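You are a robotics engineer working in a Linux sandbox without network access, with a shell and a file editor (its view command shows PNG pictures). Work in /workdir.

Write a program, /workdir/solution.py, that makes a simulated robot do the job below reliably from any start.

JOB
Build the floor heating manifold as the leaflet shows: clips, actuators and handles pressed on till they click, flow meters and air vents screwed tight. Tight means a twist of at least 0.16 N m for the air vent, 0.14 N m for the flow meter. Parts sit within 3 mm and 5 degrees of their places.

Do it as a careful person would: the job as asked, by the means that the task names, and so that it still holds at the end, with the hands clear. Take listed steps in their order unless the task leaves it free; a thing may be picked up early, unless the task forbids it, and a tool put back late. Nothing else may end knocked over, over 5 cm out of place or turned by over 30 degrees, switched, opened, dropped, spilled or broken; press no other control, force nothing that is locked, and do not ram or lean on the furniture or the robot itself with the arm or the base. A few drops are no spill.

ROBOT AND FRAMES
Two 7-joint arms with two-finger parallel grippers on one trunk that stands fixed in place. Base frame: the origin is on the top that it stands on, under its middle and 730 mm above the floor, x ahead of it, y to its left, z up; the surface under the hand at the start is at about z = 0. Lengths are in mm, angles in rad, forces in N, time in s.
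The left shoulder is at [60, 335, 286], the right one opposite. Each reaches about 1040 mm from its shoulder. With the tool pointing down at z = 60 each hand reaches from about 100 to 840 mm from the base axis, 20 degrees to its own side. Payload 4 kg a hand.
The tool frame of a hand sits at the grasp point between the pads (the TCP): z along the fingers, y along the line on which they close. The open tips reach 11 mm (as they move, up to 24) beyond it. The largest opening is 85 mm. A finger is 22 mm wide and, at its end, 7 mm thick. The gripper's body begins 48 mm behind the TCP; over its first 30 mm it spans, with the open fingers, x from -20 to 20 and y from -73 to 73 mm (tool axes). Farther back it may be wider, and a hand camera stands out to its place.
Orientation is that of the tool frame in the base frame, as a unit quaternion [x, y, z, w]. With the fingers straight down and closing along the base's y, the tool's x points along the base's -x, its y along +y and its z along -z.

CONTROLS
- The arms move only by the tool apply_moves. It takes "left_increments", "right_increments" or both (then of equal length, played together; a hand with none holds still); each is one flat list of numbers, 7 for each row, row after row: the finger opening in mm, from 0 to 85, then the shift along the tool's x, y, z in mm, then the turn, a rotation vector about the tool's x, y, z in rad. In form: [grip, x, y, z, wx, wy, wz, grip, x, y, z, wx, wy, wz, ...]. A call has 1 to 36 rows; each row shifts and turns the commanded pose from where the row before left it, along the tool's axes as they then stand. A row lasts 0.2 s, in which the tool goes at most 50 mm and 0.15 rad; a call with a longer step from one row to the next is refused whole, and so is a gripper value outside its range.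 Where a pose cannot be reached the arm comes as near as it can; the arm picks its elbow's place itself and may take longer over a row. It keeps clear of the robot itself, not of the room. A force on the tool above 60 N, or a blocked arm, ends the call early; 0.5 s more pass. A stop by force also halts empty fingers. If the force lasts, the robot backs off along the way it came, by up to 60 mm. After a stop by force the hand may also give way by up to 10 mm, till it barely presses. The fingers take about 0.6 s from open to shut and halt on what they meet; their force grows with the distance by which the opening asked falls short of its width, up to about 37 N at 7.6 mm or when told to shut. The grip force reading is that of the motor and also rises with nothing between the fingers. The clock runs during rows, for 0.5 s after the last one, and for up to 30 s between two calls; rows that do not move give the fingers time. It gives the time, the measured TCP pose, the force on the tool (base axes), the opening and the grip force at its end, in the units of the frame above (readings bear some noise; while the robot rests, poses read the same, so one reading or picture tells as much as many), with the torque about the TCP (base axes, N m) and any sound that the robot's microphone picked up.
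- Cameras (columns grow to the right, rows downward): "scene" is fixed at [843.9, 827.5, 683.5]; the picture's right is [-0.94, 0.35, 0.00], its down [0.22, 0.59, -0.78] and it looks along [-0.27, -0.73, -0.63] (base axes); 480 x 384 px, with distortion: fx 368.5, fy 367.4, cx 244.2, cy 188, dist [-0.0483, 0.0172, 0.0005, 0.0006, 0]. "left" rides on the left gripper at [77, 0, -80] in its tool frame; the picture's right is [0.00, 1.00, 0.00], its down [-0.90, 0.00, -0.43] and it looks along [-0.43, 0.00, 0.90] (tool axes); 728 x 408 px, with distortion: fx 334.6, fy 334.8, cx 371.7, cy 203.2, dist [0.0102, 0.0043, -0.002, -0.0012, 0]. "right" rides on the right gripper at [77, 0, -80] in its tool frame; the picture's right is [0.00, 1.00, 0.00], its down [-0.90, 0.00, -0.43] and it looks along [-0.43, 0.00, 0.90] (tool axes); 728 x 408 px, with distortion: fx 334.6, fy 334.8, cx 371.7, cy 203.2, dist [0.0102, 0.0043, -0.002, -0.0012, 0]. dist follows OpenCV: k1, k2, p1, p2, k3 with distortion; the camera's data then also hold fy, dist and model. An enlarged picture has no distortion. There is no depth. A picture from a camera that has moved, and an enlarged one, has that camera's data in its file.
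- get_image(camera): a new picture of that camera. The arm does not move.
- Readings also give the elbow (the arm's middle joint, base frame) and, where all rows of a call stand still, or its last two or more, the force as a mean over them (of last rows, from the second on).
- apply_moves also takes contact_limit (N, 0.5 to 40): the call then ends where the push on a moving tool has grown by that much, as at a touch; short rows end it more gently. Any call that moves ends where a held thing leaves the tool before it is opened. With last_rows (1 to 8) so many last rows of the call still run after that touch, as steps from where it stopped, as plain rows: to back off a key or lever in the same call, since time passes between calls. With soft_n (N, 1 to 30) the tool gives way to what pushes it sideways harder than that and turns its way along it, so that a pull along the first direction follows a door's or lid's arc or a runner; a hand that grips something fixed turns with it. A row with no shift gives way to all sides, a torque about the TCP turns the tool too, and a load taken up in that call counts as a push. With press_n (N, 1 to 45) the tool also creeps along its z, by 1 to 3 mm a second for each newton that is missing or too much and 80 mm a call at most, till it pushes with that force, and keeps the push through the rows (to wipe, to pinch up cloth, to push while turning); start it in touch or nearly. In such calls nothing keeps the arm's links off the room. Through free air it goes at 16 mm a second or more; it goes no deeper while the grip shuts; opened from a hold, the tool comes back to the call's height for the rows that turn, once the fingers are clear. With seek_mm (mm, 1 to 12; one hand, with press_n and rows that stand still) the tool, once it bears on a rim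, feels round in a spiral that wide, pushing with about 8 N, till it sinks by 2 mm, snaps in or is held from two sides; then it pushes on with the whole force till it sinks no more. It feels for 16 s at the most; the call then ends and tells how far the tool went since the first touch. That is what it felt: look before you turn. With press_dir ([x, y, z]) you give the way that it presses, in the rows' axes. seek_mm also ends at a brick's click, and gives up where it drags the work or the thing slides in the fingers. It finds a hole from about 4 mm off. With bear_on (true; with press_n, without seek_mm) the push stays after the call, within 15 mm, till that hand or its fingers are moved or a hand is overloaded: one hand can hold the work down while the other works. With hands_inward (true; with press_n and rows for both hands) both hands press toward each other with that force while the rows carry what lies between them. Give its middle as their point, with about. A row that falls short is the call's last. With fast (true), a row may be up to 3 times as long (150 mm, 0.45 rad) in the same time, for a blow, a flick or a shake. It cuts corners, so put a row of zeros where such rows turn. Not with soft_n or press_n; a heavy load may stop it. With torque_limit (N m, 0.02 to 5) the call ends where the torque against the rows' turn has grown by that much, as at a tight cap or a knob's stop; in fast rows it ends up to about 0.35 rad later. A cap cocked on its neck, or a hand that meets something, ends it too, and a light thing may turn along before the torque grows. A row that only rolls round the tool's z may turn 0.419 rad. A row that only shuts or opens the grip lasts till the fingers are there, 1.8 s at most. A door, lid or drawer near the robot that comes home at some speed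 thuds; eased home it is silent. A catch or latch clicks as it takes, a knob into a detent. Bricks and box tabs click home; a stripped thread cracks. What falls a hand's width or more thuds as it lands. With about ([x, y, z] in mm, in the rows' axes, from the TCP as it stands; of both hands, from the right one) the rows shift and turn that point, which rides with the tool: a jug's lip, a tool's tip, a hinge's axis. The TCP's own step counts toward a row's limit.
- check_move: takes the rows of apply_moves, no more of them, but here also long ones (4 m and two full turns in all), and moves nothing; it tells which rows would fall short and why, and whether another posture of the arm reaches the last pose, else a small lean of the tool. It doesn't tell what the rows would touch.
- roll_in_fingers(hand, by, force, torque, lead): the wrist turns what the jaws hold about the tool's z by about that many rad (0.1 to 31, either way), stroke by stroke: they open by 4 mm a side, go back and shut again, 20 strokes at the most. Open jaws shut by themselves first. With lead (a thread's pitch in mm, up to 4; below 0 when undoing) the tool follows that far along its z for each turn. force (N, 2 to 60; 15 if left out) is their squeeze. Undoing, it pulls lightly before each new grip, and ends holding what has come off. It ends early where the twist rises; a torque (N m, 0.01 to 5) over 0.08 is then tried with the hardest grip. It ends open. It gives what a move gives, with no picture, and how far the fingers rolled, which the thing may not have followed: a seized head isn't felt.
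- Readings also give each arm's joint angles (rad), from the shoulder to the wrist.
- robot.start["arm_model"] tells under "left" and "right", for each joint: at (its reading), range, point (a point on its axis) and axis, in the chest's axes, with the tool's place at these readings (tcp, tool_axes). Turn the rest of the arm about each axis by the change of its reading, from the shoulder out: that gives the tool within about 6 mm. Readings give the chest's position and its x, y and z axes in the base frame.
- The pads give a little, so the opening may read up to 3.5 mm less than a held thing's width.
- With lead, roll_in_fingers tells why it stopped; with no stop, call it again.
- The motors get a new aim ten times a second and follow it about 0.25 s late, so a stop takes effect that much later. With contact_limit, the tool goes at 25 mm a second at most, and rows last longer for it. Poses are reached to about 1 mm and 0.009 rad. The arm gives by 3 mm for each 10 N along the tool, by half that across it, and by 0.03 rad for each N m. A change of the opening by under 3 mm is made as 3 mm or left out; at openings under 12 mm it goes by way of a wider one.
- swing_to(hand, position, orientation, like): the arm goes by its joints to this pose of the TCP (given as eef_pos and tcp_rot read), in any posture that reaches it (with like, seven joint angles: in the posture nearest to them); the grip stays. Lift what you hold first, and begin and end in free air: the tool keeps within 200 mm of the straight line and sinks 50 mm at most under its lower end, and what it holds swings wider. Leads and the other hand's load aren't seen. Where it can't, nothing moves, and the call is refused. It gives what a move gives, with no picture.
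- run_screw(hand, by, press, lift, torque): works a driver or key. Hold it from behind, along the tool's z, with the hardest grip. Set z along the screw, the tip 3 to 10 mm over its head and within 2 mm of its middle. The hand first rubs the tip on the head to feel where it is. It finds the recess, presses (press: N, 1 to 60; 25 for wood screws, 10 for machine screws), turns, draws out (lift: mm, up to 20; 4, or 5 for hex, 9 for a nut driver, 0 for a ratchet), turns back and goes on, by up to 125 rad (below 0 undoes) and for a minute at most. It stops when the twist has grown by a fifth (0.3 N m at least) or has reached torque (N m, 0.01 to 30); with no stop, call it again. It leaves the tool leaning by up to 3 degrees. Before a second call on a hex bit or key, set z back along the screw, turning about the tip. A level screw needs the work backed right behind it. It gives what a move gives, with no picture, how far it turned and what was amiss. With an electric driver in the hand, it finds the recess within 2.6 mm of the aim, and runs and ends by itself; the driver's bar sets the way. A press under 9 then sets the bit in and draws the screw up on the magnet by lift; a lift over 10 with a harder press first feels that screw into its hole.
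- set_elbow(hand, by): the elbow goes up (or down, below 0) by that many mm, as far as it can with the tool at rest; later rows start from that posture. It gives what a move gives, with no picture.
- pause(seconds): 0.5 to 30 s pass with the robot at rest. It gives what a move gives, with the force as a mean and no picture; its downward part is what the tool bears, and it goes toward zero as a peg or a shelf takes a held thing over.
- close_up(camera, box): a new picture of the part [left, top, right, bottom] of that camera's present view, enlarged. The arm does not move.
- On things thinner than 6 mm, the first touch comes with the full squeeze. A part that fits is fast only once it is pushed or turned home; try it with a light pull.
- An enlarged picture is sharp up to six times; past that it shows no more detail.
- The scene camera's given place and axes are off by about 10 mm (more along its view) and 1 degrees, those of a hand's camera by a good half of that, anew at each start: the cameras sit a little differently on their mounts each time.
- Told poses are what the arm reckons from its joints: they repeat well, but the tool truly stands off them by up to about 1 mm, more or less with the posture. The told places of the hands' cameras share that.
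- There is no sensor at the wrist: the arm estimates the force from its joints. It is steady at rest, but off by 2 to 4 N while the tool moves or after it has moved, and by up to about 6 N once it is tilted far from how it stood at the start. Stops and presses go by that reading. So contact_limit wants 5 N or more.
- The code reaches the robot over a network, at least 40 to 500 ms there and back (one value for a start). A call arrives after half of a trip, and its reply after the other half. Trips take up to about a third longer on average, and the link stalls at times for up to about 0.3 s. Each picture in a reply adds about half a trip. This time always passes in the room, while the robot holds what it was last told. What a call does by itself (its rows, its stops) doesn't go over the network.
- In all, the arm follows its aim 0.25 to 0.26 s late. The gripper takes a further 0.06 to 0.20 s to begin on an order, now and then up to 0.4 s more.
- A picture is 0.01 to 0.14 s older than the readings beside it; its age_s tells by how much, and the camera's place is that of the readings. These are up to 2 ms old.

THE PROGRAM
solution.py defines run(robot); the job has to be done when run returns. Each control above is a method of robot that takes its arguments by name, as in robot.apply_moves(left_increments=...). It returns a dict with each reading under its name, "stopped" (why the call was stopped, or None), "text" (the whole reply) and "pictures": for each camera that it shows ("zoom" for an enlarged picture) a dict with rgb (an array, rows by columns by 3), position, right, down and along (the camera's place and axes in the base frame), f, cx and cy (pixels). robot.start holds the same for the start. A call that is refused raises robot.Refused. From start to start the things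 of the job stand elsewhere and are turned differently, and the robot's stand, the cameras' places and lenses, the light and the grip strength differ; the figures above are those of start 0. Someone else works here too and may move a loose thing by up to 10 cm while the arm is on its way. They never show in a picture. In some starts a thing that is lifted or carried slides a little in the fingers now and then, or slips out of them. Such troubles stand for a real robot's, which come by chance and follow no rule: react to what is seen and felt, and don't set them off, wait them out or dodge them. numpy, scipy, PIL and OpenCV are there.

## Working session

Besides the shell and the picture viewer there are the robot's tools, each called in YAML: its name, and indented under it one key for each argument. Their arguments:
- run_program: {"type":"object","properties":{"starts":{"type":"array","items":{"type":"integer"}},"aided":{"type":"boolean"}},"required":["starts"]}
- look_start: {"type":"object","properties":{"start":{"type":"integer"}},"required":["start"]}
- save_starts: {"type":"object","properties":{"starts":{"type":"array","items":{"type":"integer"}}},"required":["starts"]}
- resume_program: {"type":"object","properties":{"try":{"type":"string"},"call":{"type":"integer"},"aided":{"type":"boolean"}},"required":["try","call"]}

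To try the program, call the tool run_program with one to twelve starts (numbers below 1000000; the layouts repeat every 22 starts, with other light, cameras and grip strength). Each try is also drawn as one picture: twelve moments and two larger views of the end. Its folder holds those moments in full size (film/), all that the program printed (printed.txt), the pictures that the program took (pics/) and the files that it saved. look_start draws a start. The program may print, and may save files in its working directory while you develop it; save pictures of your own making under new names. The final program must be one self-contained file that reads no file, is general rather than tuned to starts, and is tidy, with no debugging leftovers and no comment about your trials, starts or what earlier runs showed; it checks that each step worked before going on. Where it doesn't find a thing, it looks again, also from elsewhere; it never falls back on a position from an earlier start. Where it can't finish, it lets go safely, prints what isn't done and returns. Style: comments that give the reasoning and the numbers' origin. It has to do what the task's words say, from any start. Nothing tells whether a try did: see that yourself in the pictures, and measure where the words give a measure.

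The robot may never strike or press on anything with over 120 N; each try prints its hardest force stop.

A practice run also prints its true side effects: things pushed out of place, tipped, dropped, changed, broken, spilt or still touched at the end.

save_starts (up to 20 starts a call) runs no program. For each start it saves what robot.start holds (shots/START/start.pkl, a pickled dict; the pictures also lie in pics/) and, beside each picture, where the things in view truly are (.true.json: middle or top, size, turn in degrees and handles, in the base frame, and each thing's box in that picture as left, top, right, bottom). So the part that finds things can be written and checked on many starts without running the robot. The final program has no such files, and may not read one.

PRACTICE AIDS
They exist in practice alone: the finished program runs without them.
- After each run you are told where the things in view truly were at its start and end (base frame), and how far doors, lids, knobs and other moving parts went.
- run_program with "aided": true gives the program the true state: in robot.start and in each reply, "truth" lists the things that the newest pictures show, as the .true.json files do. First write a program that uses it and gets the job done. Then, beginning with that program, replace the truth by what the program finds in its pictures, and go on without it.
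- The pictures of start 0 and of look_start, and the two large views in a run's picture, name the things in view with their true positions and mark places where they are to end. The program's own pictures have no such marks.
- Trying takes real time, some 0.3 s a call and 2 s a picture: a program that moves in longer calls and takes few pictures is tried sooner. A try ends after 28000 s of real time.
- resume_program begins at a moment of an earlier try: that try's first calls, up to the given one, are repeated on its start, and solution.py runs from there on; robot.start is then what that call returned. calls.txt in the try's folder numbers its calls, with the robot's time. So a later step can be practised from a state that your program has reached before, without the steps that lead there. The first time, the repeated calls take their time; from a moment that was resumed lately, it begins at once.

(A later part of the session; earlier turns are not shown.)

```bash
cd /workdir; cat dev/00_head.py dev/10_geom.py dev/20_parts.py
```

```text
import contextlib
import dataclasses
import functools
import itertools

import cv2
import numpy as np
from scipy.spatial import ConvexHull, cKDTree
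from scipy.spatial.transform import Rotation
# ---------------------------------------------------------------------------------------------
# Frames and solids.  Lengths are in mm, poses are 4 x 4 matrices.
# ---------------------------------------------------------------------------------------------

X, Y, Z = np.eye(3)


def unit(v):
    v = np.asarray(v, float)
    return v / np.linalg.norm(v, axis=-1, keepdims=True)


def wrap(angle):
    return (angle + np.pi) % (2 * np.pi) - np.pi


def pose(p=(0, 0, 0), R=np.eye(3)):
    T = np.eye(4)
    T[:3, :3], T[:3, 3] = R, p
    return T


def shift(x=0.0, y=0.0, z=0.0):
    return pose((x, y, z))


def raised(T, height):
    return shift(z=height) @ T


def turn(axis, angle=1.0):
    return pose(R=cv2.Rodrigues(np.asarray(axis, float) * angle)[0])


def nudge(x):
    """The pose of a shift x[:3] and a rotation vector x[3:]."""
    return pose(x[:3], turn(x[3:6])[:3, :3])


def inv(T):
    return pose(-T[:3, :3].T @ T[:3, 3], T[:3, :3].T)


def apply(T, points):
    return np.asarray(points, float) @ T[:3, :3].T + T[:3, 3]


def rotvec(T):
    return Rotation.from_matrix(T[:3, :3]).as_rotvec()


def yaw_of(T):
    return np.arctan2(T[1, 0], T[0, 0])


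def angle_between(a, b):
    return np.arccos(np.clip(unit(a) @ unit(b), -1, 1))


def tip_onto(a, b):
    """The shortest turn that takes direction a to direction b."""
    axis = np.cross(a, b)
    if np.linalg.norm(axis) < 1e-9:
        axis = np.cross(a, [0.3, 0.5, 0.8])
    return turn(unit(axis), angle_between(a, b))


def box(xs, ys, zs, edge=0.0):
    """Corner points of a box whose edges are rounded with the radius edge."""
    lo, hi = np.sort([xs, ys, zs], axis=1).T
    signs = np.array(list(itertools.product((-1, 1), repeat=3)))
    corners = (lo + hi) / 2 + signs * ((hi - lo) / 2 - edge)
    if not edge:
        return corners
    octant = unit([v for v in itertools.product((0, 1), repeat=3) if any(v)])
    return (corners[:, None] + edge * signs[:, None] * octant).reshape(-1, 3)


def lathe(profile, at=(0, 0), sides=24, phase=0.0):
    """Corner points of a solid turned about an upright axis; profile is a list of (radius, z)."""
    a = phase + np.arange(sides) * 2 * np.pi / sides
    return np.array([(at[0] + r * np.cos(t), at[1] + r * np.sin(t), z) for r, z in profile for t in a])


def hexagon(across_flats, zs, at=(0, 0), phase=np.pi / 6):
    return lathe([(across_flats / np.sqrt(3), z) for z in zs], at, 6, phase)


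class Shape:
    """A union of convex solids, each given as (colour, corner points).

    A solid of colour None hides things and takes up room, but its outline isn't looked for.
    """

    def __init__(self, solids):
        self.solids = solids
        self.colours = [colour for colour, _ in solids]
        self.corners = np.vstack([points for _, points in solids])
        self.first_corner = np.cumsum([0] + [len(points) for _, points in solids])
        faces = [np.unique(ConvexHull(points).equations.round(5), axis=0) for _, points in solids]
        self.faces = np.vstack(faces).astype(np.float32)
        self.first_face = np.cumsum([0] + [len(f) for f in faces])[:-1]
        self.middle = (self.corners.min(0) + self.corners.max(0)) / 2
        self.radius = np.linalg.norm(self.corners - self.middle, axis=1).max()

    def cast(self, origin, rays):
        """For each ray, the multiple of it at which it meets the shape (inf: never) and the solid."""
        slope = rays.astype(np.float32) @ self.faces[:, :3].T
        slope[slope == 0] = 1e-9
        t = -(self.faces @ np.append(origin, 1).astype(np.float32)) / slope
        enter = np.maximum.reduceat(np.where(slope < 0, t, -np.inf), self.first_face, axis=1)
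        leave = np.minimum.reduceat(np.where(slope > 0, t, np.inf), self.first_face, axis=1)
        enter[(enter > leave) | (enter < 0)] = np.inf
        return enter.min(1), np.where(np.isfinite(enter.min(1)), enter.argmin(1), -1)

    def gap(self, points):
        """Distance from points to the shape: below 0 inside, and a little short near corners."""
        d = points.astype(np.float32) @ self.faces[:, :3].T + self.faces[:, 3]
        return np.maximum.reduceat(d, self.first_face, axis=1).min(1)

    def skin(self):
        """Points all over the surface: about 2 mm apart on a small part, more on a large one."""
        found, step = [], max(2.0, self.radius / 45)
        for _, corners in self.solids:
            for triangle in corners[ConvexHull(corners).simplices]:
                lengths = np.linalg.norm(triangle - np.roll(triangle, 1, axis=0), axis=1)
                a, b, c = np.roll(triangle, -(lengths.argmin() + 1), axis=0)
                s, t = np.meshgrid(*(np.linspace(0, 1, int(length / step) + 2) for length in (lengths.max(), lengths.min())))
                found.append(a + s.reshape(-1, 1) * (b - a + t.reshape(-1, 1) * (c - b)))
        found = np.vstack([self.corners] + found)
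        return found[np.unique((found / step).round(), axis=0, return_index=True)[1]]
# ---------------------------------------------------------------------------------------------
# The kit.  Sizes were measured in enlarged pictures, to about 0.2 mm.  Each part's frame has its
# origin in the middle of its underside and z up, as it sits in the finished manifold.  The kit's
# frame lies on the table under the plate's middle: x toward the air vents, y toward the flow bar.
# ---------------------------------------------------------------------------------------------

MAT_TOP, PLATE_TOP = 15.0, 19.0
MAT = (-445, 395), (-228, 96)
BAR_Y = {'red': 48.0, 'blue': -48.0}  # the plate's stripes and saddles
BAR_ON_RESTS, BAR_IN_SADDLES = 66.0, 77.0  # height of a bar's top face
SADDLE_X, PORTS_X, VENT_X, POCKET_X, SPINDLE_X = 110.0, (75, 25, -25, -75), 145.0, -143.0, -193.1


class Kind:
    """A sort of part: its shape, the turns that leave it looking the same, and how to hold it.

    A pinch is (line on which the pads close, width, two corners of the patch midway between them).
    hold is the grip from above that fits it: (height of the TCP, width along its y, opening for it).
    sides are the directions that can point up while it lies at rest.
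    """

    def __init__(self, name, colour, solids, fold=1, pinches=(), hold=None, sides=()):
        self.name, self.colour, self.shape, self.fold = name, colour, Shape(solids), fold
        self.hold, self.sides = hold, np.array(sides)
        self.pinches = [(line, width, np.array(list(itertools.product(*(np.arange(a, b + 0.1, 2) for a, b in zip(*patch))))))
                        for line, width, *patch in pinches]


ROUND = 0  # the fold of a part that looks the same at any turn about its z


def round_pinches(width, low, high):
    return [(turn(Z, a)[:3, 0], width, (0, 0, low), (0, 0, high)) for a in np.radians(np.arange(0, 180, 15))]


def end_pinch(length):
    return [(Z, length, (-3, -3, length / 2), (3, 3, length / 2))]


def round_sides(slope):
    return [(turn(Z, a) @ turn(Y, slope))[:3, 0] for a in np.radians(np.arange(0, 360, 15))]


def make_plate():
    solids = [('grey', box((-150, 150), (-82, 82), (-4, 0))), ('brass', box((-147.3, -123.3), (-12, 12), (0, 0.1)))]
    for colour, y in BAR_Y.items():
        solids.append((colour, box((-80, 80), (y - 6, y + 6), (0, 0.1))))
        for x in (-SADDLE_X, SADDLE_X):
            solids.append(('dark', box((x - 9, x + 9), (y - 19.6, y + 19.6), (0, 28), 0.6)))
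            solids += [('dark', box((x - 9, x + 9), (y + s * 15.7, y + s * 19.6), (27, 46), 0.6)) for s in (-1, 1)]
    return Kind('plate', 'grey', solids)


def make_bar(name, colour):
    """A bar's origin is in the middle of its top face; the outlets hang under the ports."""
    def along_x(points):
        return points[:, [2, 0, 1]]

    solids = [('grey', box(xs, (-15, 15), (-30, 0), 3)) for xs in ((-160, -50), (-60, 60), (50, 160))]
    solids += [(colour, box((x - 8, x + 8), (-10, 10), (0, 0.1))) for x in (-50, 0, 50)]
    for x in PORTS_X:
        solids += [('brass', hexagon(22.7, (0, 4), (x, 0))), (None, lathe([(13, -48), (13, -30)], (x, 0), 8))]
        solids.append((None, lathe([(5.9, 4), (5.9, 12)], (x, 0), 12)) if colour == 'red' else
                      ('blue', lathe([(10.55, 4), (10.55, 10.8), (9, 13.8)], (x, 0))))
    solids += [('brass', hexagon(20, (0, 4), (VENT_X, 0))), (None, lathe([(4.85, 4), (4.85, 14.5)], (VENT_X, 0), 12)),
               ('brass', hexagon(14.7, (0, 20), (POCKET_X, 0))),
               ('brass', box((SPINDLE_X - 3.9, SPINDLE_X + 3.9), (-3.9, 3.9), (6, 15))),
               ('brass', lathe([(7.5, -5), (7.5, 6)], (SPINDLE_X, 0), 16)),
               (None, along_x(lathe([(14.5, -217), (14.5, -160)], (0, -15), 12)))]
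    return Kind(name, colour, solids, hold=(-4, 30, 48))


def make_handle(colour):
    wings = [(colour, box((s * 8, s * 26), (-3.9, 3.9), (4, 24), 3)) for s in (-1, 1)]
    return Kind(colour + ' handle', colour, [(colour, box((-8.5, 8.5), (-8.5, 8.5), (0, 16), 1))] + wings, 2,
                [(X, 52, (0, -1, 7), (0, 1, 21)), (Y, 17, (-7, 0, 1), (7, 0, 15)), (Z, 16, (-7, -7, 8), (7, 7, 8)),
                 (Y, 7.8, (-23, 0, 7), (-15, 0, 21)), (Y, 7.8, (15, 0, 7), (23, 0, 21)),
                 (Z, 20, (-23, -1, 14), (-15, 1, 14)), (Z, 20, (15, -1, 14), (23, 1, 14))],
                (28, 17, 35), (Y, -Y))


def make_thermometer(colour):
    return Kind(colour + ' thermometer', colour,
                [(colour, lathe([(19, 20), (19, 30.8), (17.8, 32)], sides=32)),
                 ('white', lathe([(16, 31), (16, 32.1)], sides=32)), (None, lathe([(3, 0), (3, 20)], sides=8))],
                ROUND, round_pinches(38, 20, 30) + round_pinches(6, 1, 19), (43, 38, 54))


PLATE = make_plate()
BARS = {'red': make_bar('flow bar', 'red'), 'blue': make_bar('return bar', 'blue')}
HANDLES = {colour: make_handle(colour) for colour in BAR_Y}
THERMOMETERS = {colour: make_thermometer(colour) for colour in BAR_Y}
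CLIP = Kind('clip', 'dark',
            [('dark', box((-9, 9), (-24, 24), (22.3, 28), 0.7))]
            + [('dark', box((-9, 9), (s * 20.5, s * 24), (0, 22.8), 0.7)) for s in (-1, 1)], 2,
            [(Y, 48, (-8, 0, 1), (8, 0, 27)), (Z, 5.7, (-8, -14, 25.2), (8, 14, 25.2))]
            + [(X, 18, (0, y - 10, 23), (0, y + 10, 27)) for y in (-13, 0, 13)]
            + [(X, 18, (0, y - 1, 7), (0, y + 1, 27)) for y in (-22.2, 22.2)]
            + [(Y, 3.5, (-8, y, 1), (8, y, 15)) for y in (-22.2, 22.2)],
            (28, 48, 64), (X, -X))
METER = Kind('flow meter', 'red',
             [('red', lathe([(12.5, 0), (12.5, 19)])), ('glass', lathe([(8, 19), (8, 55), (7, 56)]))],
             ROUND, round_pinches(25, 1, 18) + round_pinches(16, 24, 54) + end_pinch(56), (47, 16, 34), round_sides(0.12))
VENT = Kind('air vent', 'brass',
            [('brass', lathe([(12.4, 11), (15, 13.4), (15, 36.8), (14, 38.3), (5, 42.7)])),
             ('brass', hexagon(22, (0, 11.5))), ('grey', lathe([(4.8, 42), (4.8, 49), (3.8, 50)], sides=12))],
            ROUND, round_pinches(30, 14, 36) + end_pinch(50), (42, 30, 46), round_sides(0))
ACTUATOR = Kind('actuator', 'white',
                [('white', lathe([(18, 11.2), (19, 12.7), (19, 42.5), (15, 46.5), (9, 47)], sides=32)),
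                 ('grey', lathe([(17, 0), (17, 11.2)], sides=32)), ('blue', lathe([(8.8, 46.5), (8.8, 50)]))],
                ROUND, round_pinches(38, 13, 42) + end_pinch(50), (42, 38, 54), round_sides(0))
LOOSE = {CLIP: 4, METER: 4, VENT: 2, ACTUATOR: 4, **dict.fromkeys([*HANDLES.values(), *THERMOMETERS.values()], 1)}

# What stands about the kit: the plate's wooden stops, the bars' rests and the thermometers' rack.
WOODWORK = Kind('woodwork', None,
                [(None, box((s * 152, s * 164), (-30, 30), (15, 23))) for s in (-1, 1)]
                + [(None, box((x - 15, x + 15), (s * 84, s * 92), (15, 23))) for x in (-127, 0, 127) for s in (-1, 1)]
                + [(None, box((x - 10, x + 10), (y - 24, y + 24), (15, 48))) for x in (-100, 100) for y in (-128.5, -194.5)]
                + [(None, box((215, 345), (-200, -177), (15, 40)))])
# An A3 sheet that leans back by 30 degrees on its foot; the origin is under the middle of its lower edge.
LEAFLET = Kind('leaflet', None, [(None, np.array([(x, y, z) for x in (-210, 210) for y, z in ((0, 0), (0, 6), (152, 264), (152, 0))], float))])
# The robot's mast and its arms' pedestals, in the base frame.
TRUNK = Kind('trunk', None, [(None, lathe([(48, 0), (48, top)], at, 12)) for at, top in (((35, 0), 600), ((60, 335), 330), ((60, -335), 330))])


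class Thing:
    """A part at a pose in the base frame."""

    def __init__(self, kind, T):
        self.kind, self.T, self.quality = kind, T, 0.0
        self.checked = False  # whether its pose is known well enough to take it

    @property
    def middle(self):
        return apply(self.T, self.kind.shape.middle)

    @property
    def tilt(self):
        return angle_between(self.T[:3, 2], Z)


# The gripper, as boxes (lowest corner, highest corner) in the tool's frame.  The fingers swing on
# links of 57.15 mm, so that their tips come forward as they close.

def tip_of(opening):
    return np.sqrt(57.15 ** 2 - (37.6 - (85 - opening) / 2) ** 2) - 32


def finger_boxes(opening):
    h, tip = opening / 2, tip_of(opening)
    steps = [(11, h, h + 7, 0), (8, h, h + 13, 7), (11, h, h + 20, 22), (14, h, h + 32, 34)]
    one = [((-x, y0, tip - 45), (x, y1, tip - back)) for x, y0, y1, back in steps]
    one.append(((-20, h, -48), (20, max(h + 32, 64), tip - 39)))
    one = np.array(one, float)
    return np.vstack([one, np.sort(one * [1, -1, 1], axis=1)])


HAND_BOXES = np.array([((-20, -73, -80), (20, 73, -48)),  # knuckles
                       ((-40, -45, -130), (40, 45, -76)),  # motor
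                       ((-59, -25, -122), (-37, 25, -78)),  # cable box
                       ((38, -22, -130), (101, 22, -76)),  # camera and its bracket
                       ((-46, -46, -160), (86, 46, -128)),  # flange
                       ((-47, -47, -350), (47, 47, -160))], float)  # wrist


def box_corners(boxes):
    ends = np.array(list(itertools.product((0, 1), repeat=3)))
    return boxes[:, ends, np.arange(3)]
```

```bash
cd /workdir; cat dev/30_vision.py
```

```text
# ---------------------------------------------------------------------------------------------
# Seeing.  A part is found in two stages: poses are tried at random till its surface falls on
# pixels of its colours in every view, then its outline is fitted to the edges in those views.
# ---------------------------------------------------------------------------------------------

class Camera:
    """A hand's camera: where it sits on the tool, and how it renders the mat's brown."""

    TOLD = pose((77, 0, -80), np.array([[0, 1, 0], [-0.9033, 0, -0.429], [-0.429, 0, 0.9033]]).T)

    def __init__(self):
        self.mount = self.TOLD.copy()
        self.mat = np.array([0.22, -0.2, 4.2])


def ramp(x, zero, one):
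    return np.clip((x - zero) / (one - zero), 0, 1)


def sample(image, pixels):
    flat = pixels.reshape(-1, 1, 2).astype(np.float32)
    parts = [cv2.remap(image, flat[i:i + 32000], None, cv2.INTER_LINEAR, borderMode=cv2.BORDER_REPLICATE)
             for i in range(0, len(flat), 32000)]
    return np.concatenate(parts).reshape(pixels.shape[:-1] + image.shape[2:])


COLOURS = ('red', 'blue', 'brass', 'grey', 'dark', 'white', 'glass')


def distance_to(mask):
    return cv2.distanceTransform(1 - mask.astype(np.uint8), cv2.DIST_L2, 3).clip(0, 1000)


class View:
    """One picture of a hand's camera, rid of its distortion."""

    def __init__(self, picture, camera, tcp, opening, distance=None):
        # The camera's axes are told more finely than the tool's, so they give the tool's turn too.
        axes = np.array([picture['right'], picture['down'], picture['along']]).T
        self.tool = pose(tcp, Rotation.from_matrix(axes @ Camera.TOLD[:3, :3].T).as_matrix())
        self.camera, self.opening = camera, opening
        self.f, self.centre = picture['f'], np.array([picture['cx'], picture['cy']])
        self.rgba = cv2.cvtColor(picture['rgb'], cv2.COLOR_RGB2RGBA)
        if 'dist' in picture:
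            lenses = [np.array([[self.f, 0, picture['cx']], [0, fy, picture['cy']], [0, 0, 1]]) for fy in (picture['fy'], self.f)]
            self.rgba = cv2.undistort(self.rgba, lenses[0], np.array(picture['dist']), None, lenses[1])
        self.scale = self.f / (distance or max(self.pose[2, 3] - 30, 80))  # pixels for a mm on what it shows, at most

    def forget(self):
        """Drops what was worked out from the picture, to free memory or after a new calibration."""
        for name in ('log', 'open', 'colours', 'misses', 'edges'):
            vars(self).pop(name, None)

    @property
    def pose(self):
        return self.tool @ self.camera.mount

    def pixels(self, in_camera):
        return self.centre + self.f * in_camera[..., :2] / np.maximum(in_camera[..., 2:], 1)

    def project(self, points):
        return self.pixels(apply(inv(self.pose), points))

    def sees(self, points):
        return sample(self.open, self.project(points)) > 0

    def open(self):
        """1 where the picture shows the room: not at its border, nor behind the fingers."""
        shown = self.rgba[..., 3] // 255
        for corners in box_corners(finger_boxes(self.opening)):
            hull = cv2.convexHull(self.pixels(apply(inv(self.camera.mount), corners)).astype(np.int32))
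            cv2.fillConvexPoly(shown, hull, 0)
        return cv2.erode(shown, np.ones((7, 7)), borderValue=0)

    def log(self):
        return np.log(cv2.GaussianBlur(self.rgba[..., :3].astype(np.float32), (0, 0), 0.8) + 15)

    def tints(self):
        """Redness, blueness and brightness as logarithms, in which shade changes only the last."""
        r, g, b = cv2.split(np.log(np.exp(self.log) - 11))
        return np.dstack([r - g, b - g, (r + g + b) / 3])

    def colours(self):
        """How much each pixel looks like each of COLOURS, from 0 to 255, judged against the mat."""
        a, b, y = cv2.split(self.tints() - self.camera.mat.astype(np.float32))
        # Grey things are cooler than the mat and the wood; shade is a little warmer than light.
        grey = ramp(b - a - 0.22 * np.minimum(y, 0), 0.11, 0.24) * ramp(b - a, 0.85, 0.65) * ramp(a, 0.2, 0.08)
        brass = ramp(b, -0.2, -0.38) * ramp(a - 0.3 * y + 0.2 * b, 0.45, 0.25)
        brass = cv2.morphologyEx(brass, cv2.MORPH_CLOSE, np.ones((2 * int(4 * self.scale) + 1,) * 2))  # over the glints
        likeness = (ramp(a + 0.3 * b, 0.12, 0.35), ramp(b - a, 0.55, 0.8), brass, grey, grey * ramp(y, 0.2, -0.1),
                    grey * ramp(y, 0.1, 0.4), grey * ramp(y, -0.25, 0.05))
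        return np.array([(255 * image).astype(np.uint8) for image in likeness])

    def misses(self):
        """For each colour, by how many pixels each pixel misses the rim of a patch of it.

        A miss to the inside counts less, since patches run together.  It is -1 where the picture can't
        tell: where it is hidden, and on expanses of that colour wider than any part, such as the floor.
        """
        maps = []
        for colour in self.colours:
            patches = (cv2.medianBlur((colour > 127).astype(np.uint8), 3) & self.open) > 0
            inside = distance_to(~patches & (self.open > 0))
            expanse = patches & (distance_to(patches & (inside > 34 * self.scale)) < 37 * self.scale)
            miss = np.where(patches, 0.4 * inside, distance_to(patches & ~expanse))
            maps.append(np.where(expanse | (self.open == 0), -1, miss))
        return np.array(maps, np.float16)

    def edges(self):
        """For eight directions, how surely an edge that runs that way passes within a mm or two."""
        gx, gy = (cv2.Sobel(self.log, -1, *order, scale=0.25) for order in ((1, 0), (0, 1)))
        xx, xy, yy = (gx * gx).sum(2), (gx * gy).sum(2), (gy * gy).sum(2)
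        runs, strength = np.arctan2(2 * xy, xx - yy) + np.pi, (xx + yy) / (xx + yy + (0.1 / max(self.scale, 1) ** 0.5) ** 2)
        near = np.ones((2 * int(self.scale + 0.5) + 1,) * 2)
        return np.array([cv2.GaussianBlur(cv2.dilate(strength * ramp(np.cos(runs - k * np.pi / 4), 0.4, 0.9), near), (0, 0), self.scale)
                         for k in range(8)], np.float16)


def outline(shape, C, spacing):
    """Points on the visible edges between the colours of a shape whose pose in a camera's frame is C.

    Gives them in the shape's frame, spacing mm apart, with their outward normals in the picture, the
    colour within, and whether the room lies beyond.
    """
    in_camera = apply(C, shape.corners)
    colours = np.array([COLOURS.index(c) if c else -1 for c in shape.colours] + [-1])
    drawn = (colours[:-1] >= 0) & (np.minimum.reduceat(in_camera[:, 2], shape.first_corner[:-1]) > 40)
    if not drawn.any():
        return None
    depth = in_camera[:, 2].clip(40).mean()
    corners, found = depth * in_camera[:, :2] / in_camera[:, 2:].clip(40), []
    for k in np.flatnonzero(drawn):
        first = shape.first_corner[k]
        a = first + cv2.convexHull(corners[first:shape.first_corner[k + 1]].astype(np.float32), returnPoints=False)[:, 0]
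        b = np.roll(a, -1)
        sides = corners[b] - corners[a]
        lengths = np.linalg.norm(sides, axis=1)
        along = np.arange(spacing / 2, lengths.sum(), spacing)
        i = np.searchsorted(np.cumsum(lengths), along)
        left = ((np.cumsum(lengths)[i] - along) / lengths[i])[:, None]
        found.append((shape.corners[a[i]] * left + shape.corners[b[i]] * (1 - left),
                      sides[i, ::-1] * [1, -1] / lengths[i, None], np.full(len(i), k)))
    points, normals, solids = map(np.concatenate, zip(*found))
    q, back = apply(C, points), inv(C)
    within, beyond = (shape.cast(back[:3, 3], (q + d * np.pad(normals, ((0, 0), (0, 1)))) @ back[:3, :3].T)[1] for d in (-0.4, 0.9))
    keep = (within == solids) & (colours[beyond] != colours[solids])
    return [a[keep] for a in (points, normals, colours[solids], beyond < 0)]


@functools.lru_cache(None)
def sketches(kind, sights=300, count=36):
    """A part's outline as seen from all round: sight lines, and for each points, tangents and colours."""
    z = np.linspace(-1, 1, 2 * sights + 1)[1::2]
    a = np.arange(sights) * np.pi * (3 - np.sqrt(5))
    lines, drawn = np.column_stack([np.sqrt(1 - z * z) * np.cos(a), np.sqrt(1 - z * z) * np.sin(a), z]), []
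    for line in lines:
        C = shift(z=300) @ tip_onto(line, Z) @ shift(*-kind.shape.middle)
        points, normals, colours, _ = outline(kind.shape, C, kind.shape.radius / 12)
        i = np.linspace(0, len(points) - 1, count).astype(int)
        drawn.append((points[i], (normals[i, ::-1] * [-1, 1]) @ C[:2, :3], colours[i]))
    points, tangents, colours = map(np.array, zip(*drawn))
    return lines.astype(np.float32), points.astype(np.float32), tangents.astype(np.float32), colours


def edge_strength(view, points, tangents):
    """For bits of line in the camera's frame: how well edges bear them out, whether they show, and where."""
    runs = tangents[..., :2] * points[..., 2:] - points[..., :2] * tangents[..., 2:]
    way = np.round(np.arctan2(runs[..., 1], runs[..., 0]) * (8 / np.pi)).astype(int) % 8
    u, v = np.moveaxis((view.pixels(points) + 0.5).clip(0, np.array(view.open.shape[::-1]) - 1).astype(int), -1, 0)
    return view.edges[way, v, u].astype(np.float32), view.open[v, u], (v, u)


def mismatch(kind, poses, views, reach):
    """For each pose, how badly the part's outline misses its colours, and the edges; both from 0 to 1."""
    lines, points, tangents, colours = sketches(kind)
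    total = np.zeros((2, len(poses)))
    for view in views:
        C = (inv(view.pose) @ poses).astype(np.float32)
        R, t = C[:, :3, :3].transpose(0, 2, 1), C[:, None, :3, 3]
        sight = ((kind.shape.middle.astype(np.float32) @ R + t[:, 0])[:, None] @ C[:, :3, :3])[:, 0]
        i = (sight @ lines.T).argmax(1)
        q = points[i] @ R + t
        strength, shown, (v, u) = edge_strength(view, q, tangents[i] @ R)
        miss = view.misses[colours[i], v, u].astype(np.float32)
        total[0] += np.where(miss < 0, 0.3, np.minimum(miss * q[..., 2] / view.f / reach, 1)).mean(1)
        total[1] += np.where(shown, 1 - strength, 0.6).mean(1)
    return total / len(views)


def edge_offsets(view, pixels, normals, within, apart, spread):
    """How far along its normal each point is from the likeliest edge, and how good that edge is.

    A good edge is strong and near, and has the part's colour on its inner side and, where the part
    stands apart from the room, not on its outer side.
    """
    steps = np.arange(-int(2.5 * spread) - 3, int(2.5 * spread) + 4)
    line = pixels[:, None] + steps[:, None] * normals[:, None]
    profile = sum(sample(view.log, line + t * normals[:, None, ::-1] * [1, -1]) for t in (-1.2, 0, 1.2)) / 3
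    slope = np.linalg.norm(profile[:, 2:] - profile[:, :-2], axis=2)
    before, here, after = slope[:, :-2], slope[:, 1:-1], slope[:, 2:]
    offsets = steps[2:-2] + np.clip(0.5 * (before - after) / np.minimum(before - 2 * here + after, -1e-6), -1, 1)
    own = np.zeros(line.shape[:2])
    for colour in set(within):
        own[within == colour] = sample(view.colours[colour], line[within == colour]) / 255
    worth = ((here >= before) & (here > after)) * here ** 2 / (here ** 2 + 0.06 ** 2) * (0.3 + 0.7 * own[:, :-4])
    worth *= np.exp(-0.5 * (offsets / spread) ** 2)
    worth *= 1 - 0.5 * own[:, 4:] * apart[:, None]
    best = np.arange(len(pixels)), worth.argmax(1)
    return offsets[best], worth[best]


ANY_POSE = np.array([20, 20, 20, 0.5, 0.5, 0.5])
LEVEL = np.array([20, 20, 0.3, 0.003, 0.003, 0.5])


def fit(thing, views, spreads=(2.5, 1.8, 1.2, 0.8, 0.6, 0.5), doubt=ANY_POSE, others=(), calibrate=False):
    """Moves a thing till its outline lies on the pictures' edges; gives the share of it that does.

    Edges are looked for within each of the spreads (mm) in turn.  doubt says how far the given pose
    may be off along and about the base's axes; others may hide the thing.  With calibrate, the
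    camera's mount is fitted too.  Each view may also be off by the 0.3 mm of the arm's reckoning.
    """
    shape, moved, slips = thing.kind.shape, np.zeros(12 + 2 * len(views)), np.zeros((len(views), 2))
    prior = 1 / np.concatenate([doubt, np.array([10, 10, 10, 0.02, 0.02, 0.02]) * (1 if calibrate else 1e-5),
                                np.full(slips.size, 0.3)]) ** 2
    share = 0.0
    for spread in spreads:
        rows, errors, weights, worths = [], [], [], []
        for k, view in enumerate(views):
            eye = view.pose @ shift(*slips[k])
            C = inv(eye) @ thing.T
            scale = view.f / max(apply(C, shape.middle)[2], 20)
            edges = outline(shape, C, max(3 / scale, shape.radius / 18))
            if edges is None:
                continue
            points, normals, within, apart = edges
            P, q = apply(thing.T, points), apply(C, points)
            pixels = view.pixels(q)
            shown = sample(view.open, pixels) > 0
            for other in others:
                back = inv(other.T)
                shown &= other.kind.shape.cast(apply(back, eye[:3, 3]), (P - eye[:3, 3]) @ back[:3, :3].T)[0] > 0.99
            offsets, worth = edge_offsets(view, pixels, normals, within, apart, max(0.9, spread * scale))
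            across = np.column_stack([normals, -(normals * q[:, :2]).sum(1) / q[:, 2]])
            in_base = across @ eye[:3, :3].T
            row = np.zeros((len(P), len(moved)))
            row[:, :12] = np.hstack([in_base, np.cross(P - thing.middle, in_base), -across, -np.cross(q, across)])
            row[:, 12 + 2 * k:14 + 2 * k] = -across[:, :2]
            rows.append(row[shown])
            errors.append((offsets * q[:, 2] / view.f)[shown])
            weights.append((worth / max(spread, 0.9 / scale) ** 2)[shown])
            worths.append(worth[shown])
        if sum(map(len, rows)) < 12:
            return 0.0
        A, b, w = np.vstack(rows), np.concatenate(errors), np.concatenate(weights)
        step = np.zeros(len(moved))
        for _ in range(3):
            robust = w / (1 + ((b - A @ step) / (0.3 + spread / 2)) ** 2)
            step = np.linalg.solve(A.T @ (A * robust[:, None]) + np.diag(prior), A.T @ (robust * b) - prior * moved)
        moved += step
        middle = shift(*thing.middle)
        thing.T = middle @ nudge(step) @ inv(middle) @ thing.T
        slips += step[12:].reshape(-1, 2)
        if calibrate:
            views[0].camera.mount = views[0].camera.mount @ nudge(step[6:12])
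        share = np.concatenate(worths).mean()
    return share


def level_poses(points, yaws):
    poses = np.tile(np.eye(4), (len(yaws), 1, 1))
    poses[:, :3, :3], poses[:, :3, 3] = Rotation.from_rotvec(np.outer(yaws, Z)).as_matrix(), points
    return poses


def on_level(view, pixels, z):
    """Where the sight lines through those pixels meet the height z."""
    rays = np.column_stack([(pixels - view.centre) / view.f, np.ones(len(pixels))]) @ view.pose[:3, :3].T
    return view.pose[:3, 3] + rays * (z - view.pose[2, 3]) / np.minimum(rays[:, 2:], -0.05)


def find_plate(view):
    """The plate, by its red and blue stripes, each brighter in its colour than both its flanks."""
    a, b, _ = cv2.split(view.tints())
    warmth = cv2.GaussianBlur(a - b, (0, 0), 1.0)
    lines = np.array([[(x, y + flank, 0) for x in np.linspace(-92, 92, 17)] for y in BAR_Y.values() for flank in (0, -15, 15)])

    def contrast(poses):
        pixels = view.project(lines.reshape(-1, 3) @ poses[:, :3, :3].transpose(0, 2, 1) + poses[:, None, :3, 3])
        w = sample(warmth, pixels).reshape(len(poses), 6, -1)
        shown = sample(view.open, pixels).reshape(len(poses), 6, -1)[:, ::3]
        both = np.stack([w[:, 0] - w[:, 1:3].max(1), w[:, 4:].min(1) - w[:, 3]], axis=1).clip(-0.2, 0.5) * shown
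        both[..., [0, -1]] *= -1  # the stripes end at 80 mm from the middle
        return both.mean(2).min(1)

    rows, columns = np.nonzero((warmth - cv2.blur(warmth, (31, 31)) < -0.3)[::3, ::3] & (view.open[::3, ::3] > 0))
    if not len(rows):
        return None
    rng = np.random.default_rng(0)
    blue = on_level(view, 3.0 * np.column_stack([columns, rows]), PLATE_TOP)
    poses = level_poses(blue[rng.integers(len(blue), size=20000)], rng.uniform(-np.pi, np.pi, 20000)) @ shift(y=-BAR_Y['blue'])
    for size in (6, 4, 2, 1):
        best = poses[np.argsort(-contrast(poses))[:30]]
        steps = level_poses(rng.normal(0, size, (40, 3)) * [2, 1, 0], rng.normal(0, size / 100, 40))
        poses = np.concatenate([best, (best[:, None] @ steps).reshape(-1, 4, 4)])
    scores = contrast(poses)
    return Thing(PLATE, poses[scores.argmax()]) if scores.max() > 0.2 else None


def learn_mat(views, plate):
    """Takes the mat's colour from either side of the plate; the median passes over the parts there."""
    points = apply(plate.T, [(s * x, y, MAT_TOP - PLATE_TOP) for s in (-1, 1) for x in range(180, 380, 12) for y in range(-200, 80, 12)])
    views[0].camera.mat = np.median(np.vstack([sample(v.tints(), v.project(points))[v.sees(points)] for v in views]), axis=0)
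    for view in views:
        view.forget()


def calibrate(views, plates):
    """Fits a camera's mount from views of the plate with the hand turned different ways.

    plates are what each view shows by itself.  They differ by the mount's sideways error, which
    turns with the hand; once that is out, the edges give the rest.
    """
    camera = views[0].camera
    A = np.vstack([np.hstack([np.eye(2), -view.tool[:2, :2]]) for view in views])
    x, y, forward, sideways = np.linalg.lstsq(A, np.concatenate([p.T[:2, 3] for p in plates]), rcond=None)[0]
    camera.mount = shift(forward, sideways) @ camera.mount
    plate = Thing(PLATE, pose((x, y, PLATE_TOP), plates[0].T[:3, :3]))
    learn_mat(views, plate)
    share = fit(plate, views, (5, 4, 3, 3, 2, 2, 1.5, 1, 0.8, 0.6, 0.5), LEVEL, calibrate=True)
    learn_mat(views, plate)
    return plate, share
```

```bash
cd /workdir; cat dev/35_find.py dev/40_room.py
```

```text
# ---------------------------------------------------------------------------------------------
# The bench: what stands where.
# ---------------------------------------------------------------------------------------------

class Bench:
    """The kit's frame, and what is known to stand and lie on the table."""

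    TABLE = (-760, 480), (-276, 262)  # the part of the table top that is searched

    def __init__(self, plate):
        self.frame = shift(*plate.T[:2, 3]) @ turn(Z, yaw_of(plate.T))
        self.plate, self.woodwork = plate, Thing(WOODWORK, self.frame)
        self.furniture = [plate, self.woodwork, Thing(TRUNK, np.eye(4))]
        self.bars, self.fitted, self.loose = {}, [], []

    @property
    def fixed(self):
        return self.furniture + list(self.bars.values()) + self.fitted

    def besides(self, *things):
        return [t for t in self.fixed + self.loose if t not in things]

    def local(self, points):
        return apply(inv(self.frame), points)

    def within(self, points, area, margin=0.0):
        local = self.local(points)
        return np.all([(local[..., i] > lo + margin) & (local[..., i] < hi - margin) for i, (lo, hi) in enumerate(area)], axis=0)

    def ground(self, points, margin=0.0):
        return MAT_TOP * self.within(points, MAT, margin)


def is_same(kind, A, B, mm, rad):
    """Whether two poses of a part differ by less than that, its symmetry aside."""
    return (np.linalg.norm(apply(A, kind.shape.middle) - apply(B, kind.shape.middle)) < mm
            and A[:3, 2] @ B[:3, 2] > np.cos(rad) and (kind.fold == ROUND or abs(A[:3, 0] @ B[:3, 0]) > np.cos(rad)))


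def overlap(a, b):
    """The share of a's surface that lies well inside b."""
    if np.linalg.norm(a.middle - b.middle) > a.kind.shape.radius + b.kind.shape.radius:
        return 0.0
    return np.mean(b.kind.shape.gap(apply(inv(b.T) @ a.T, a.kind.shape.skin[::7])) < 0.5)


def guesses(kind, seed, views, bench, rng, count=3):
    """A few unlike poses near a point in which the part's outline matches the views."""
    shape = kind.shape
    corners = shape.corners[::1 + len(shape.corners) // 60] - shape.middle

    def heights(turns, middles):
        points = corners @ turns.transpose(0, 2, 1) + middles[:, None]
        return (points[..., 2] - bench.ground(points, 2)).min(1)

    def cost(turns, middles, size):
        poses = np.tile(np.eye(4), (len(turns), 1, 1))
        poses[:, :3, :3], poses[:, :3, 3] = turns, middles - turns @ shape.middle
        colour, edge = mismatch(kind, poses, views, 5 + 7 * size)
        height = heights(turns, middles)
        return poses, colour + (1 - size / 2) * edge + 0.03 * np.maximum(-2 - height, 0) + 0.004 * np.maximum(height - 3, 0)

    # Most parts lie on a side, so most trial poses do; the others lean any way.  The best of them
    # each breed ever closer variants and keep their own best, which keeps them unlike.
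    sides = Rotation.from_rotvec(np.outer(rng.uniform(0, 7, 1600), Z)) * Rotation.create_group('O')[rng.integers(24, size=1600)]
    turns = np.concatenate([sides.as_matrix(), Rotation.random(800, random_state=rng).as_matrix()])
    middles = seed + rng.normal(0, 10, (len(turns), 3))
    middles[:, 2] -= heights(turns, middles)
    poses, costs = cost(turns, middles, 1.2)
    for size, lines in ((1, 60), (0.8, 50), (0.6, 40), (0.5, 30), (0.4, 24), (0.3, 20), (0.2, 16)):
        if costs.min() > 0.95 and size < 0.5:
            return []
        best = np.argsort(costs)[:lines]
        steps = rng.normal(0, size, (lines, 16, 6)) * [4, 4, 1.5, 0.15, 0.15, 0.25] * rng.uniform(0.3, 1.5, (lines, 16, 1))
        steps[:, 0] = 0
        turns = Rotation.from_rotvec(steps[..., 3:].reshape(-1, 3)).as_matrix() @ np.repeat(turns[best], 16, axis=0)
        middles = (middles[best, None] + steps[..., :3]).reshape(-1, 3)
        poses, costs = cost(turns, middles, size)
        best = 16 * np.arange(lines) + costs.reshape(lines, 16).argmin(1)
        turns, middles, poses, costs = turns[best], middles[best], poses[best], costs[best]
    chosen = []
    for i in np.argsort(costs):
        if costs[i] < costs.min() + 0.2 and not any(is_same(kind, poses[i], T, 6, 0.35) for T in chosen):
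            chosen.append(poses[i])
    return [Thing(kind, T) for T in chosen[:count]]


def refine(thing, views, others=(), **options):
    """Fits a thing's outline, and notes how well edges and colours then agree with it."""
    others = [o for o in others if np.linalg.norm(o.middle - thing.middle) < o.kind.shape.radius + 70]
    share = fit(thing, views, others=others, **options)
    colour, edge = mismatch(thing.kind, thing.T[None], views, 6)[:, 0]
    thing.quality = (share + 1 - edge) / 2 - colour / 2
    return thing.quality


GOOD, SURE = 0.35, 0.55


def seeds(colour, views, bench, centre, radius):
    """Points near a centre where the views agree on a small patch of a colour, the clearest first."""
    steps, k = np.arange(-radius, radius + 1, 4.0), COLOURS.index(colour)
    grid = np.stack([*np.meshgrid(steps, steps), np.zeros((len(steps),) * 2)], axis=2) + [centre[0], centre[1], 0]
    grid[..., 2] = bench.ground(grid) + (25 if colour == 'white' else 12)
    votes, count = np.zeros((2, len(steps), len(steps)), np.float32)
    for view in views:
        pixels = view.project(grid)
        shown = sample((view.misses[k] >= 0).astype(np.uint8), pixels)
        votes += shown * (sample(view.colours[k], pixels) / 255)
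        count += shown
    votes = (votes / np.maximum(count, min(2, len(views)))) ** 2
    votes = cv2.GaussianBlur(votes, (0, 0), 1.5) - cv2.GaussianBlur(votes, (0, 0), 9)
    votes *= bench.within(grid, bench.TABLE, 3) & (np.linalg.norm(grid[..., :2] - centre[:2], axis=2) < radius)
    peaks = (votes == cv2.dilate(votes, np.ones((7, 7)))) & (votes > (0.3 if colour == 'white' else 0.1))
    return grid[peaks][np.argsort(-votes[peaks])]


def find_parts(views, bench, centre, radius, known, kinds=LOOSE, rivals=()):
    """The loose parts within a radius, other than the known things; of rivals for a place, the best."""
    rng, trials, sure = np.random.default_rng(0), list(rivals), list(known)
    for colour in ('red', 'brass', 'blue', 'white', 'dark'):
        for seed in seeds(colour, views, bench, centre, radius):
            near = sorted((v for v in views if v.sees(seed[None])[0]), key=lambda v: np.linalg.norm(v.pose[:3, 3] - seed) / v.f)[:4]
            for kind in kinds:
                if colour in (kind.colour, kind.shape.colours[1]) and all(t.kind.shape.gap(apply(inv(t.T), [seed]))[0] > 4 for t in sure):
                    things = guesses(kind, seed, near, bench, rng)
                    things.sort(key=lambda t: -refine(t, near, sure))
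                    trials += things
                    sure += [t for t in things[:1] if t.quality > SURE]
    found = []
    for thing in sorted(trials, key=lambda t: -t.quality):
        if thing.quality > GOOD and all(overlap(thing, t) < 0.08 for t in known + found):
            found.append(thing)
    return found


def find_leaflet(views, bench):
    """The leaflet, by its lower edge and its sides; it stands somewhere behind the plate."""
    top = LEAFLET.shape.corners[2] * [0, 1, 1]
    lines = [(np.linspace((-210, 0, 6), (210, 0, 6), 30), X)] + [(np.linspace((x, 0, 6), top * 0.7 + x * X, 14), unit(top)) for x in (-210, 210)]

    def score(x):
        poses, total = bench.frame @ level_poses(x * [1, 1, 0], x[:, 2]), 0
        for points, tangent in lines:
            seen, count = 0, 4
            for view in views:
                C = inv(view.pose) @ poses
                strength, shown, _ = edge_strength(view, points @ C[:, :3, :3].transpose(0, 2, 1) + C[:, None, :3, 3], C[:, None, :3, :3] @ tangent)
                seen, count = seen + (strength * shown).sum(1), count + shown.sum(1)
            total = total + seen / count
        return total / 3

    rng = np.random.default_rng(0)
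    x = rng.uniform((-200, 115, -0.35), (200, 260, 0.35), (12000, 3))
    for size in (8, 5, 3, 2):
        best = x[np.argsort(-score(x))[:100]]
        x = np.vstack([best, np.repeat(best, 15, axis=0) + rng.normal(0, size, (1500, 3)) * [1.5, 1, 0.005]])
    scores = score(x)
    x = x[scores.argmax()]
    return Thing(LEAFLET, bench.frame @ shift(x[0], x[1]) @ turn(Z, x[2])), scores.max()


def find_bar(colour, views, bench):
    """A bar on its rests, which stand in front of the plate and along it."""
    kind = BARS[colour]
    poses = bench.frame @ np.array([shift(x, y, BAR_ON_RESTS) for x in range(-30, 31, 6) for y in range(-230, -99, 4)])
    colours, edges = mismatch(kind, poses, views, 8)
    bars = [Thing(kind, poses[i]) for i in np.argsort(colours + edges)[:4]]
    return max(bars, key=lambda bar: refine(bar, views, doubt=LEVEL))


def settle(thing, bench):
    """Takes out what a fit leaves loose: a part that nearly rests on level ground does, and a round one has any spin."""
    kind = thing.kind
    ups = np.vstack([Z, -Z, *kind.sides])
    if kind.fold == ROUND:
        thing.T = thing.T @ turn(Z, np.arctan2(thing.T[2, 1], thing.T[2, 0]))
    up = ups[(ups @ thing.T[2, :3]).argmax()]
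    middle = shift(*thing.middle)
    T = middle @ tip_onto(thing.T[:3, :3] @ up, Z) @ inv(middle) @ thing.T
    corners = apply(T, kind.shape.corners)
    gap = corners[:, 2].min() - bench.ground(thing.middle)
    if up @ thing.T[2, :3] > np.cos(0.08) and (abs(gap) < 2 or kind in THERMOMETERS.values()):
        thing.T = raised(T, -gap * (abs(gap) < 2))
# ---------------------------------------------------------------------------------------------
# Room for the hand.  Everything is come at from above, so a map of heights tells what is free.
# ---------------------------------------------------------------------------------------------

HEADROOM = 2.0  # over a thing; heights are known to about 1 mm, and the arm keeps to them as well


def box_points(lo, hi, spacing):
    """Points all over the faces of a box."""
    grid = np.stack(np.meshgrid(*(np.linspace(a, b, int((b - a) / spacing) + 2) for a, b in zip(lo, hi))), axis=-1).reshape(-1, 3)
    return grid[((grid == lo) | (grid == hi)).any(1)]


@functools.lru_cache(None)
def hand_points(opening):
    """Points all over the gripper; they are sparse on its body, which is taken 4 mm larger for that."""
    fingers = [box_points(lo, hi, 4 if hi[0] - lo[0] < 23 and hi[1] - lo[1] < 14 else 8) for lo, hi in finger_boxes(opening)]
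    return np.vstack(fingers + [box_points(lo - 4, hi + 4, 15) for lo, hi in HAND_BOXES]).astype(np.float32)


class Relief:
    """The height of the table and of some things on it, for each square mm of the kit's frame."""

    CORNER, SIZE = np.array([-900, -480]), np.array([1700, 1000])
    MARGINS = (0, 2, 4, 6, 9, 12)

    def __init__(self, bench, things):
        self.to_map = shift(*-self.CORNER) @ inv(bench.frame)
        heights = np.zeros(self.SIZE, np.float32)
        (x0, y0), (x1, y1) = np.transpose(MAT) - self.CORNER
        heights[x0:x1, y0:y1] = MAT_TOP
        heights[:, bench.TABLE[1][1] - self.CORNER[1]:] = 130  # the back of the table isn't surveyed, and clothes lie there
        for thing in things:
            T, shape = self.to_map @ thing.T, thing.kind.shape
            for (_, corners), faces in zip(shape.solids, np.split(shape.faces @ inv(T), shape.first_face[1:])):
                ends = apply(T, corners)[:, :2]
                (x0, y0), (x1, y1) = np.clip([ends.min(0), ends.max(0) + 2], 0, self.SIZE).astype(int)
                room = -(np.stack(np.mgrid[x0:x1, y0:y1], axis=2) @ faces[:, :2].T + faces[:, 3])
                up = faces[:, 2] > 0.05
                top = ((room[..., up] + 0.5) / faces[up, 2]).min(2)
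                within = (room - faces[:, 2] * top[..., None] > -0.6).all(2)
                heights[x0:x1, y0:y1] = np.maximum(heights[x0:x1, y0:y1], (top - 0.5) * within)
        self.maps = [heights]  # the same, with everything widened by each of MARGINS
        for more in np.diff(self.MARGINS):
            self.maps.append(cv2.dilate(self.maps[-1], cv2.getStructuringElement(cv2.MORPH_ELLIPSE, (2 * more + 1,) * 2)))

    def cells(self, in_map):
        x, y = ((in_map[..., i] + 0.5).clip(0, self.SIZE[i] - 1).astype(np.int32) for i in (0, 1))
        return x * int(self.SIZE[1]) + y

    def room(self, poses, points):
        """For points carried to each of the poses, the widest margin that they keep sideways; -1: none."""
        poses, found = (self.to_map @ np.reshape(poses, (-1, 4, 4))).astype(np.float32), []
        for T in np.array_split(poses, len(poses) // 100 + 1):
            q = points @ T[:, :3, :3].transpose(0, 2, 1) + T[:, None, :3, 3]
            cells, z, free = self.cells(q), q[..., 2] - HEADROOM, np.arange(len(T))
            found.append(np.full(len(T), -1))
            for margin, heights in zip(self.MARGINS, self.maps):
                free = free[(heights.ravel()[cells[free]] <= z[free]).all(1)]
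                found[-1][free] = margin
        return np.concatenate(found)

    def rise(self, T, points):
        """How far points carried at a pose must go up to be level with the tops of all that is near."""
        q = apply(self.to_map @ T, points)
        return (self.maps[-1].ravel()[self.cells(q)] - q[:, 2]).max()

    def elbow_room(self, points):
        """For points on the table, the distance to the nearest thing that stands on it or on the mat."""
        return distance_to(self.maps[0] > MAT_TOP + 1).ravel()[self.cells(apply(self.to_map, points))]


class Unseen:
    """Stands in for the relief till the table has been seen: the leaflet, its tallest thing, may be anywhere."""

    @staticmethod
    def rise(T, points):
        return LEAFLET.shape.corners[:, 2].max() - apply(T, points)[:, 2].min()
```

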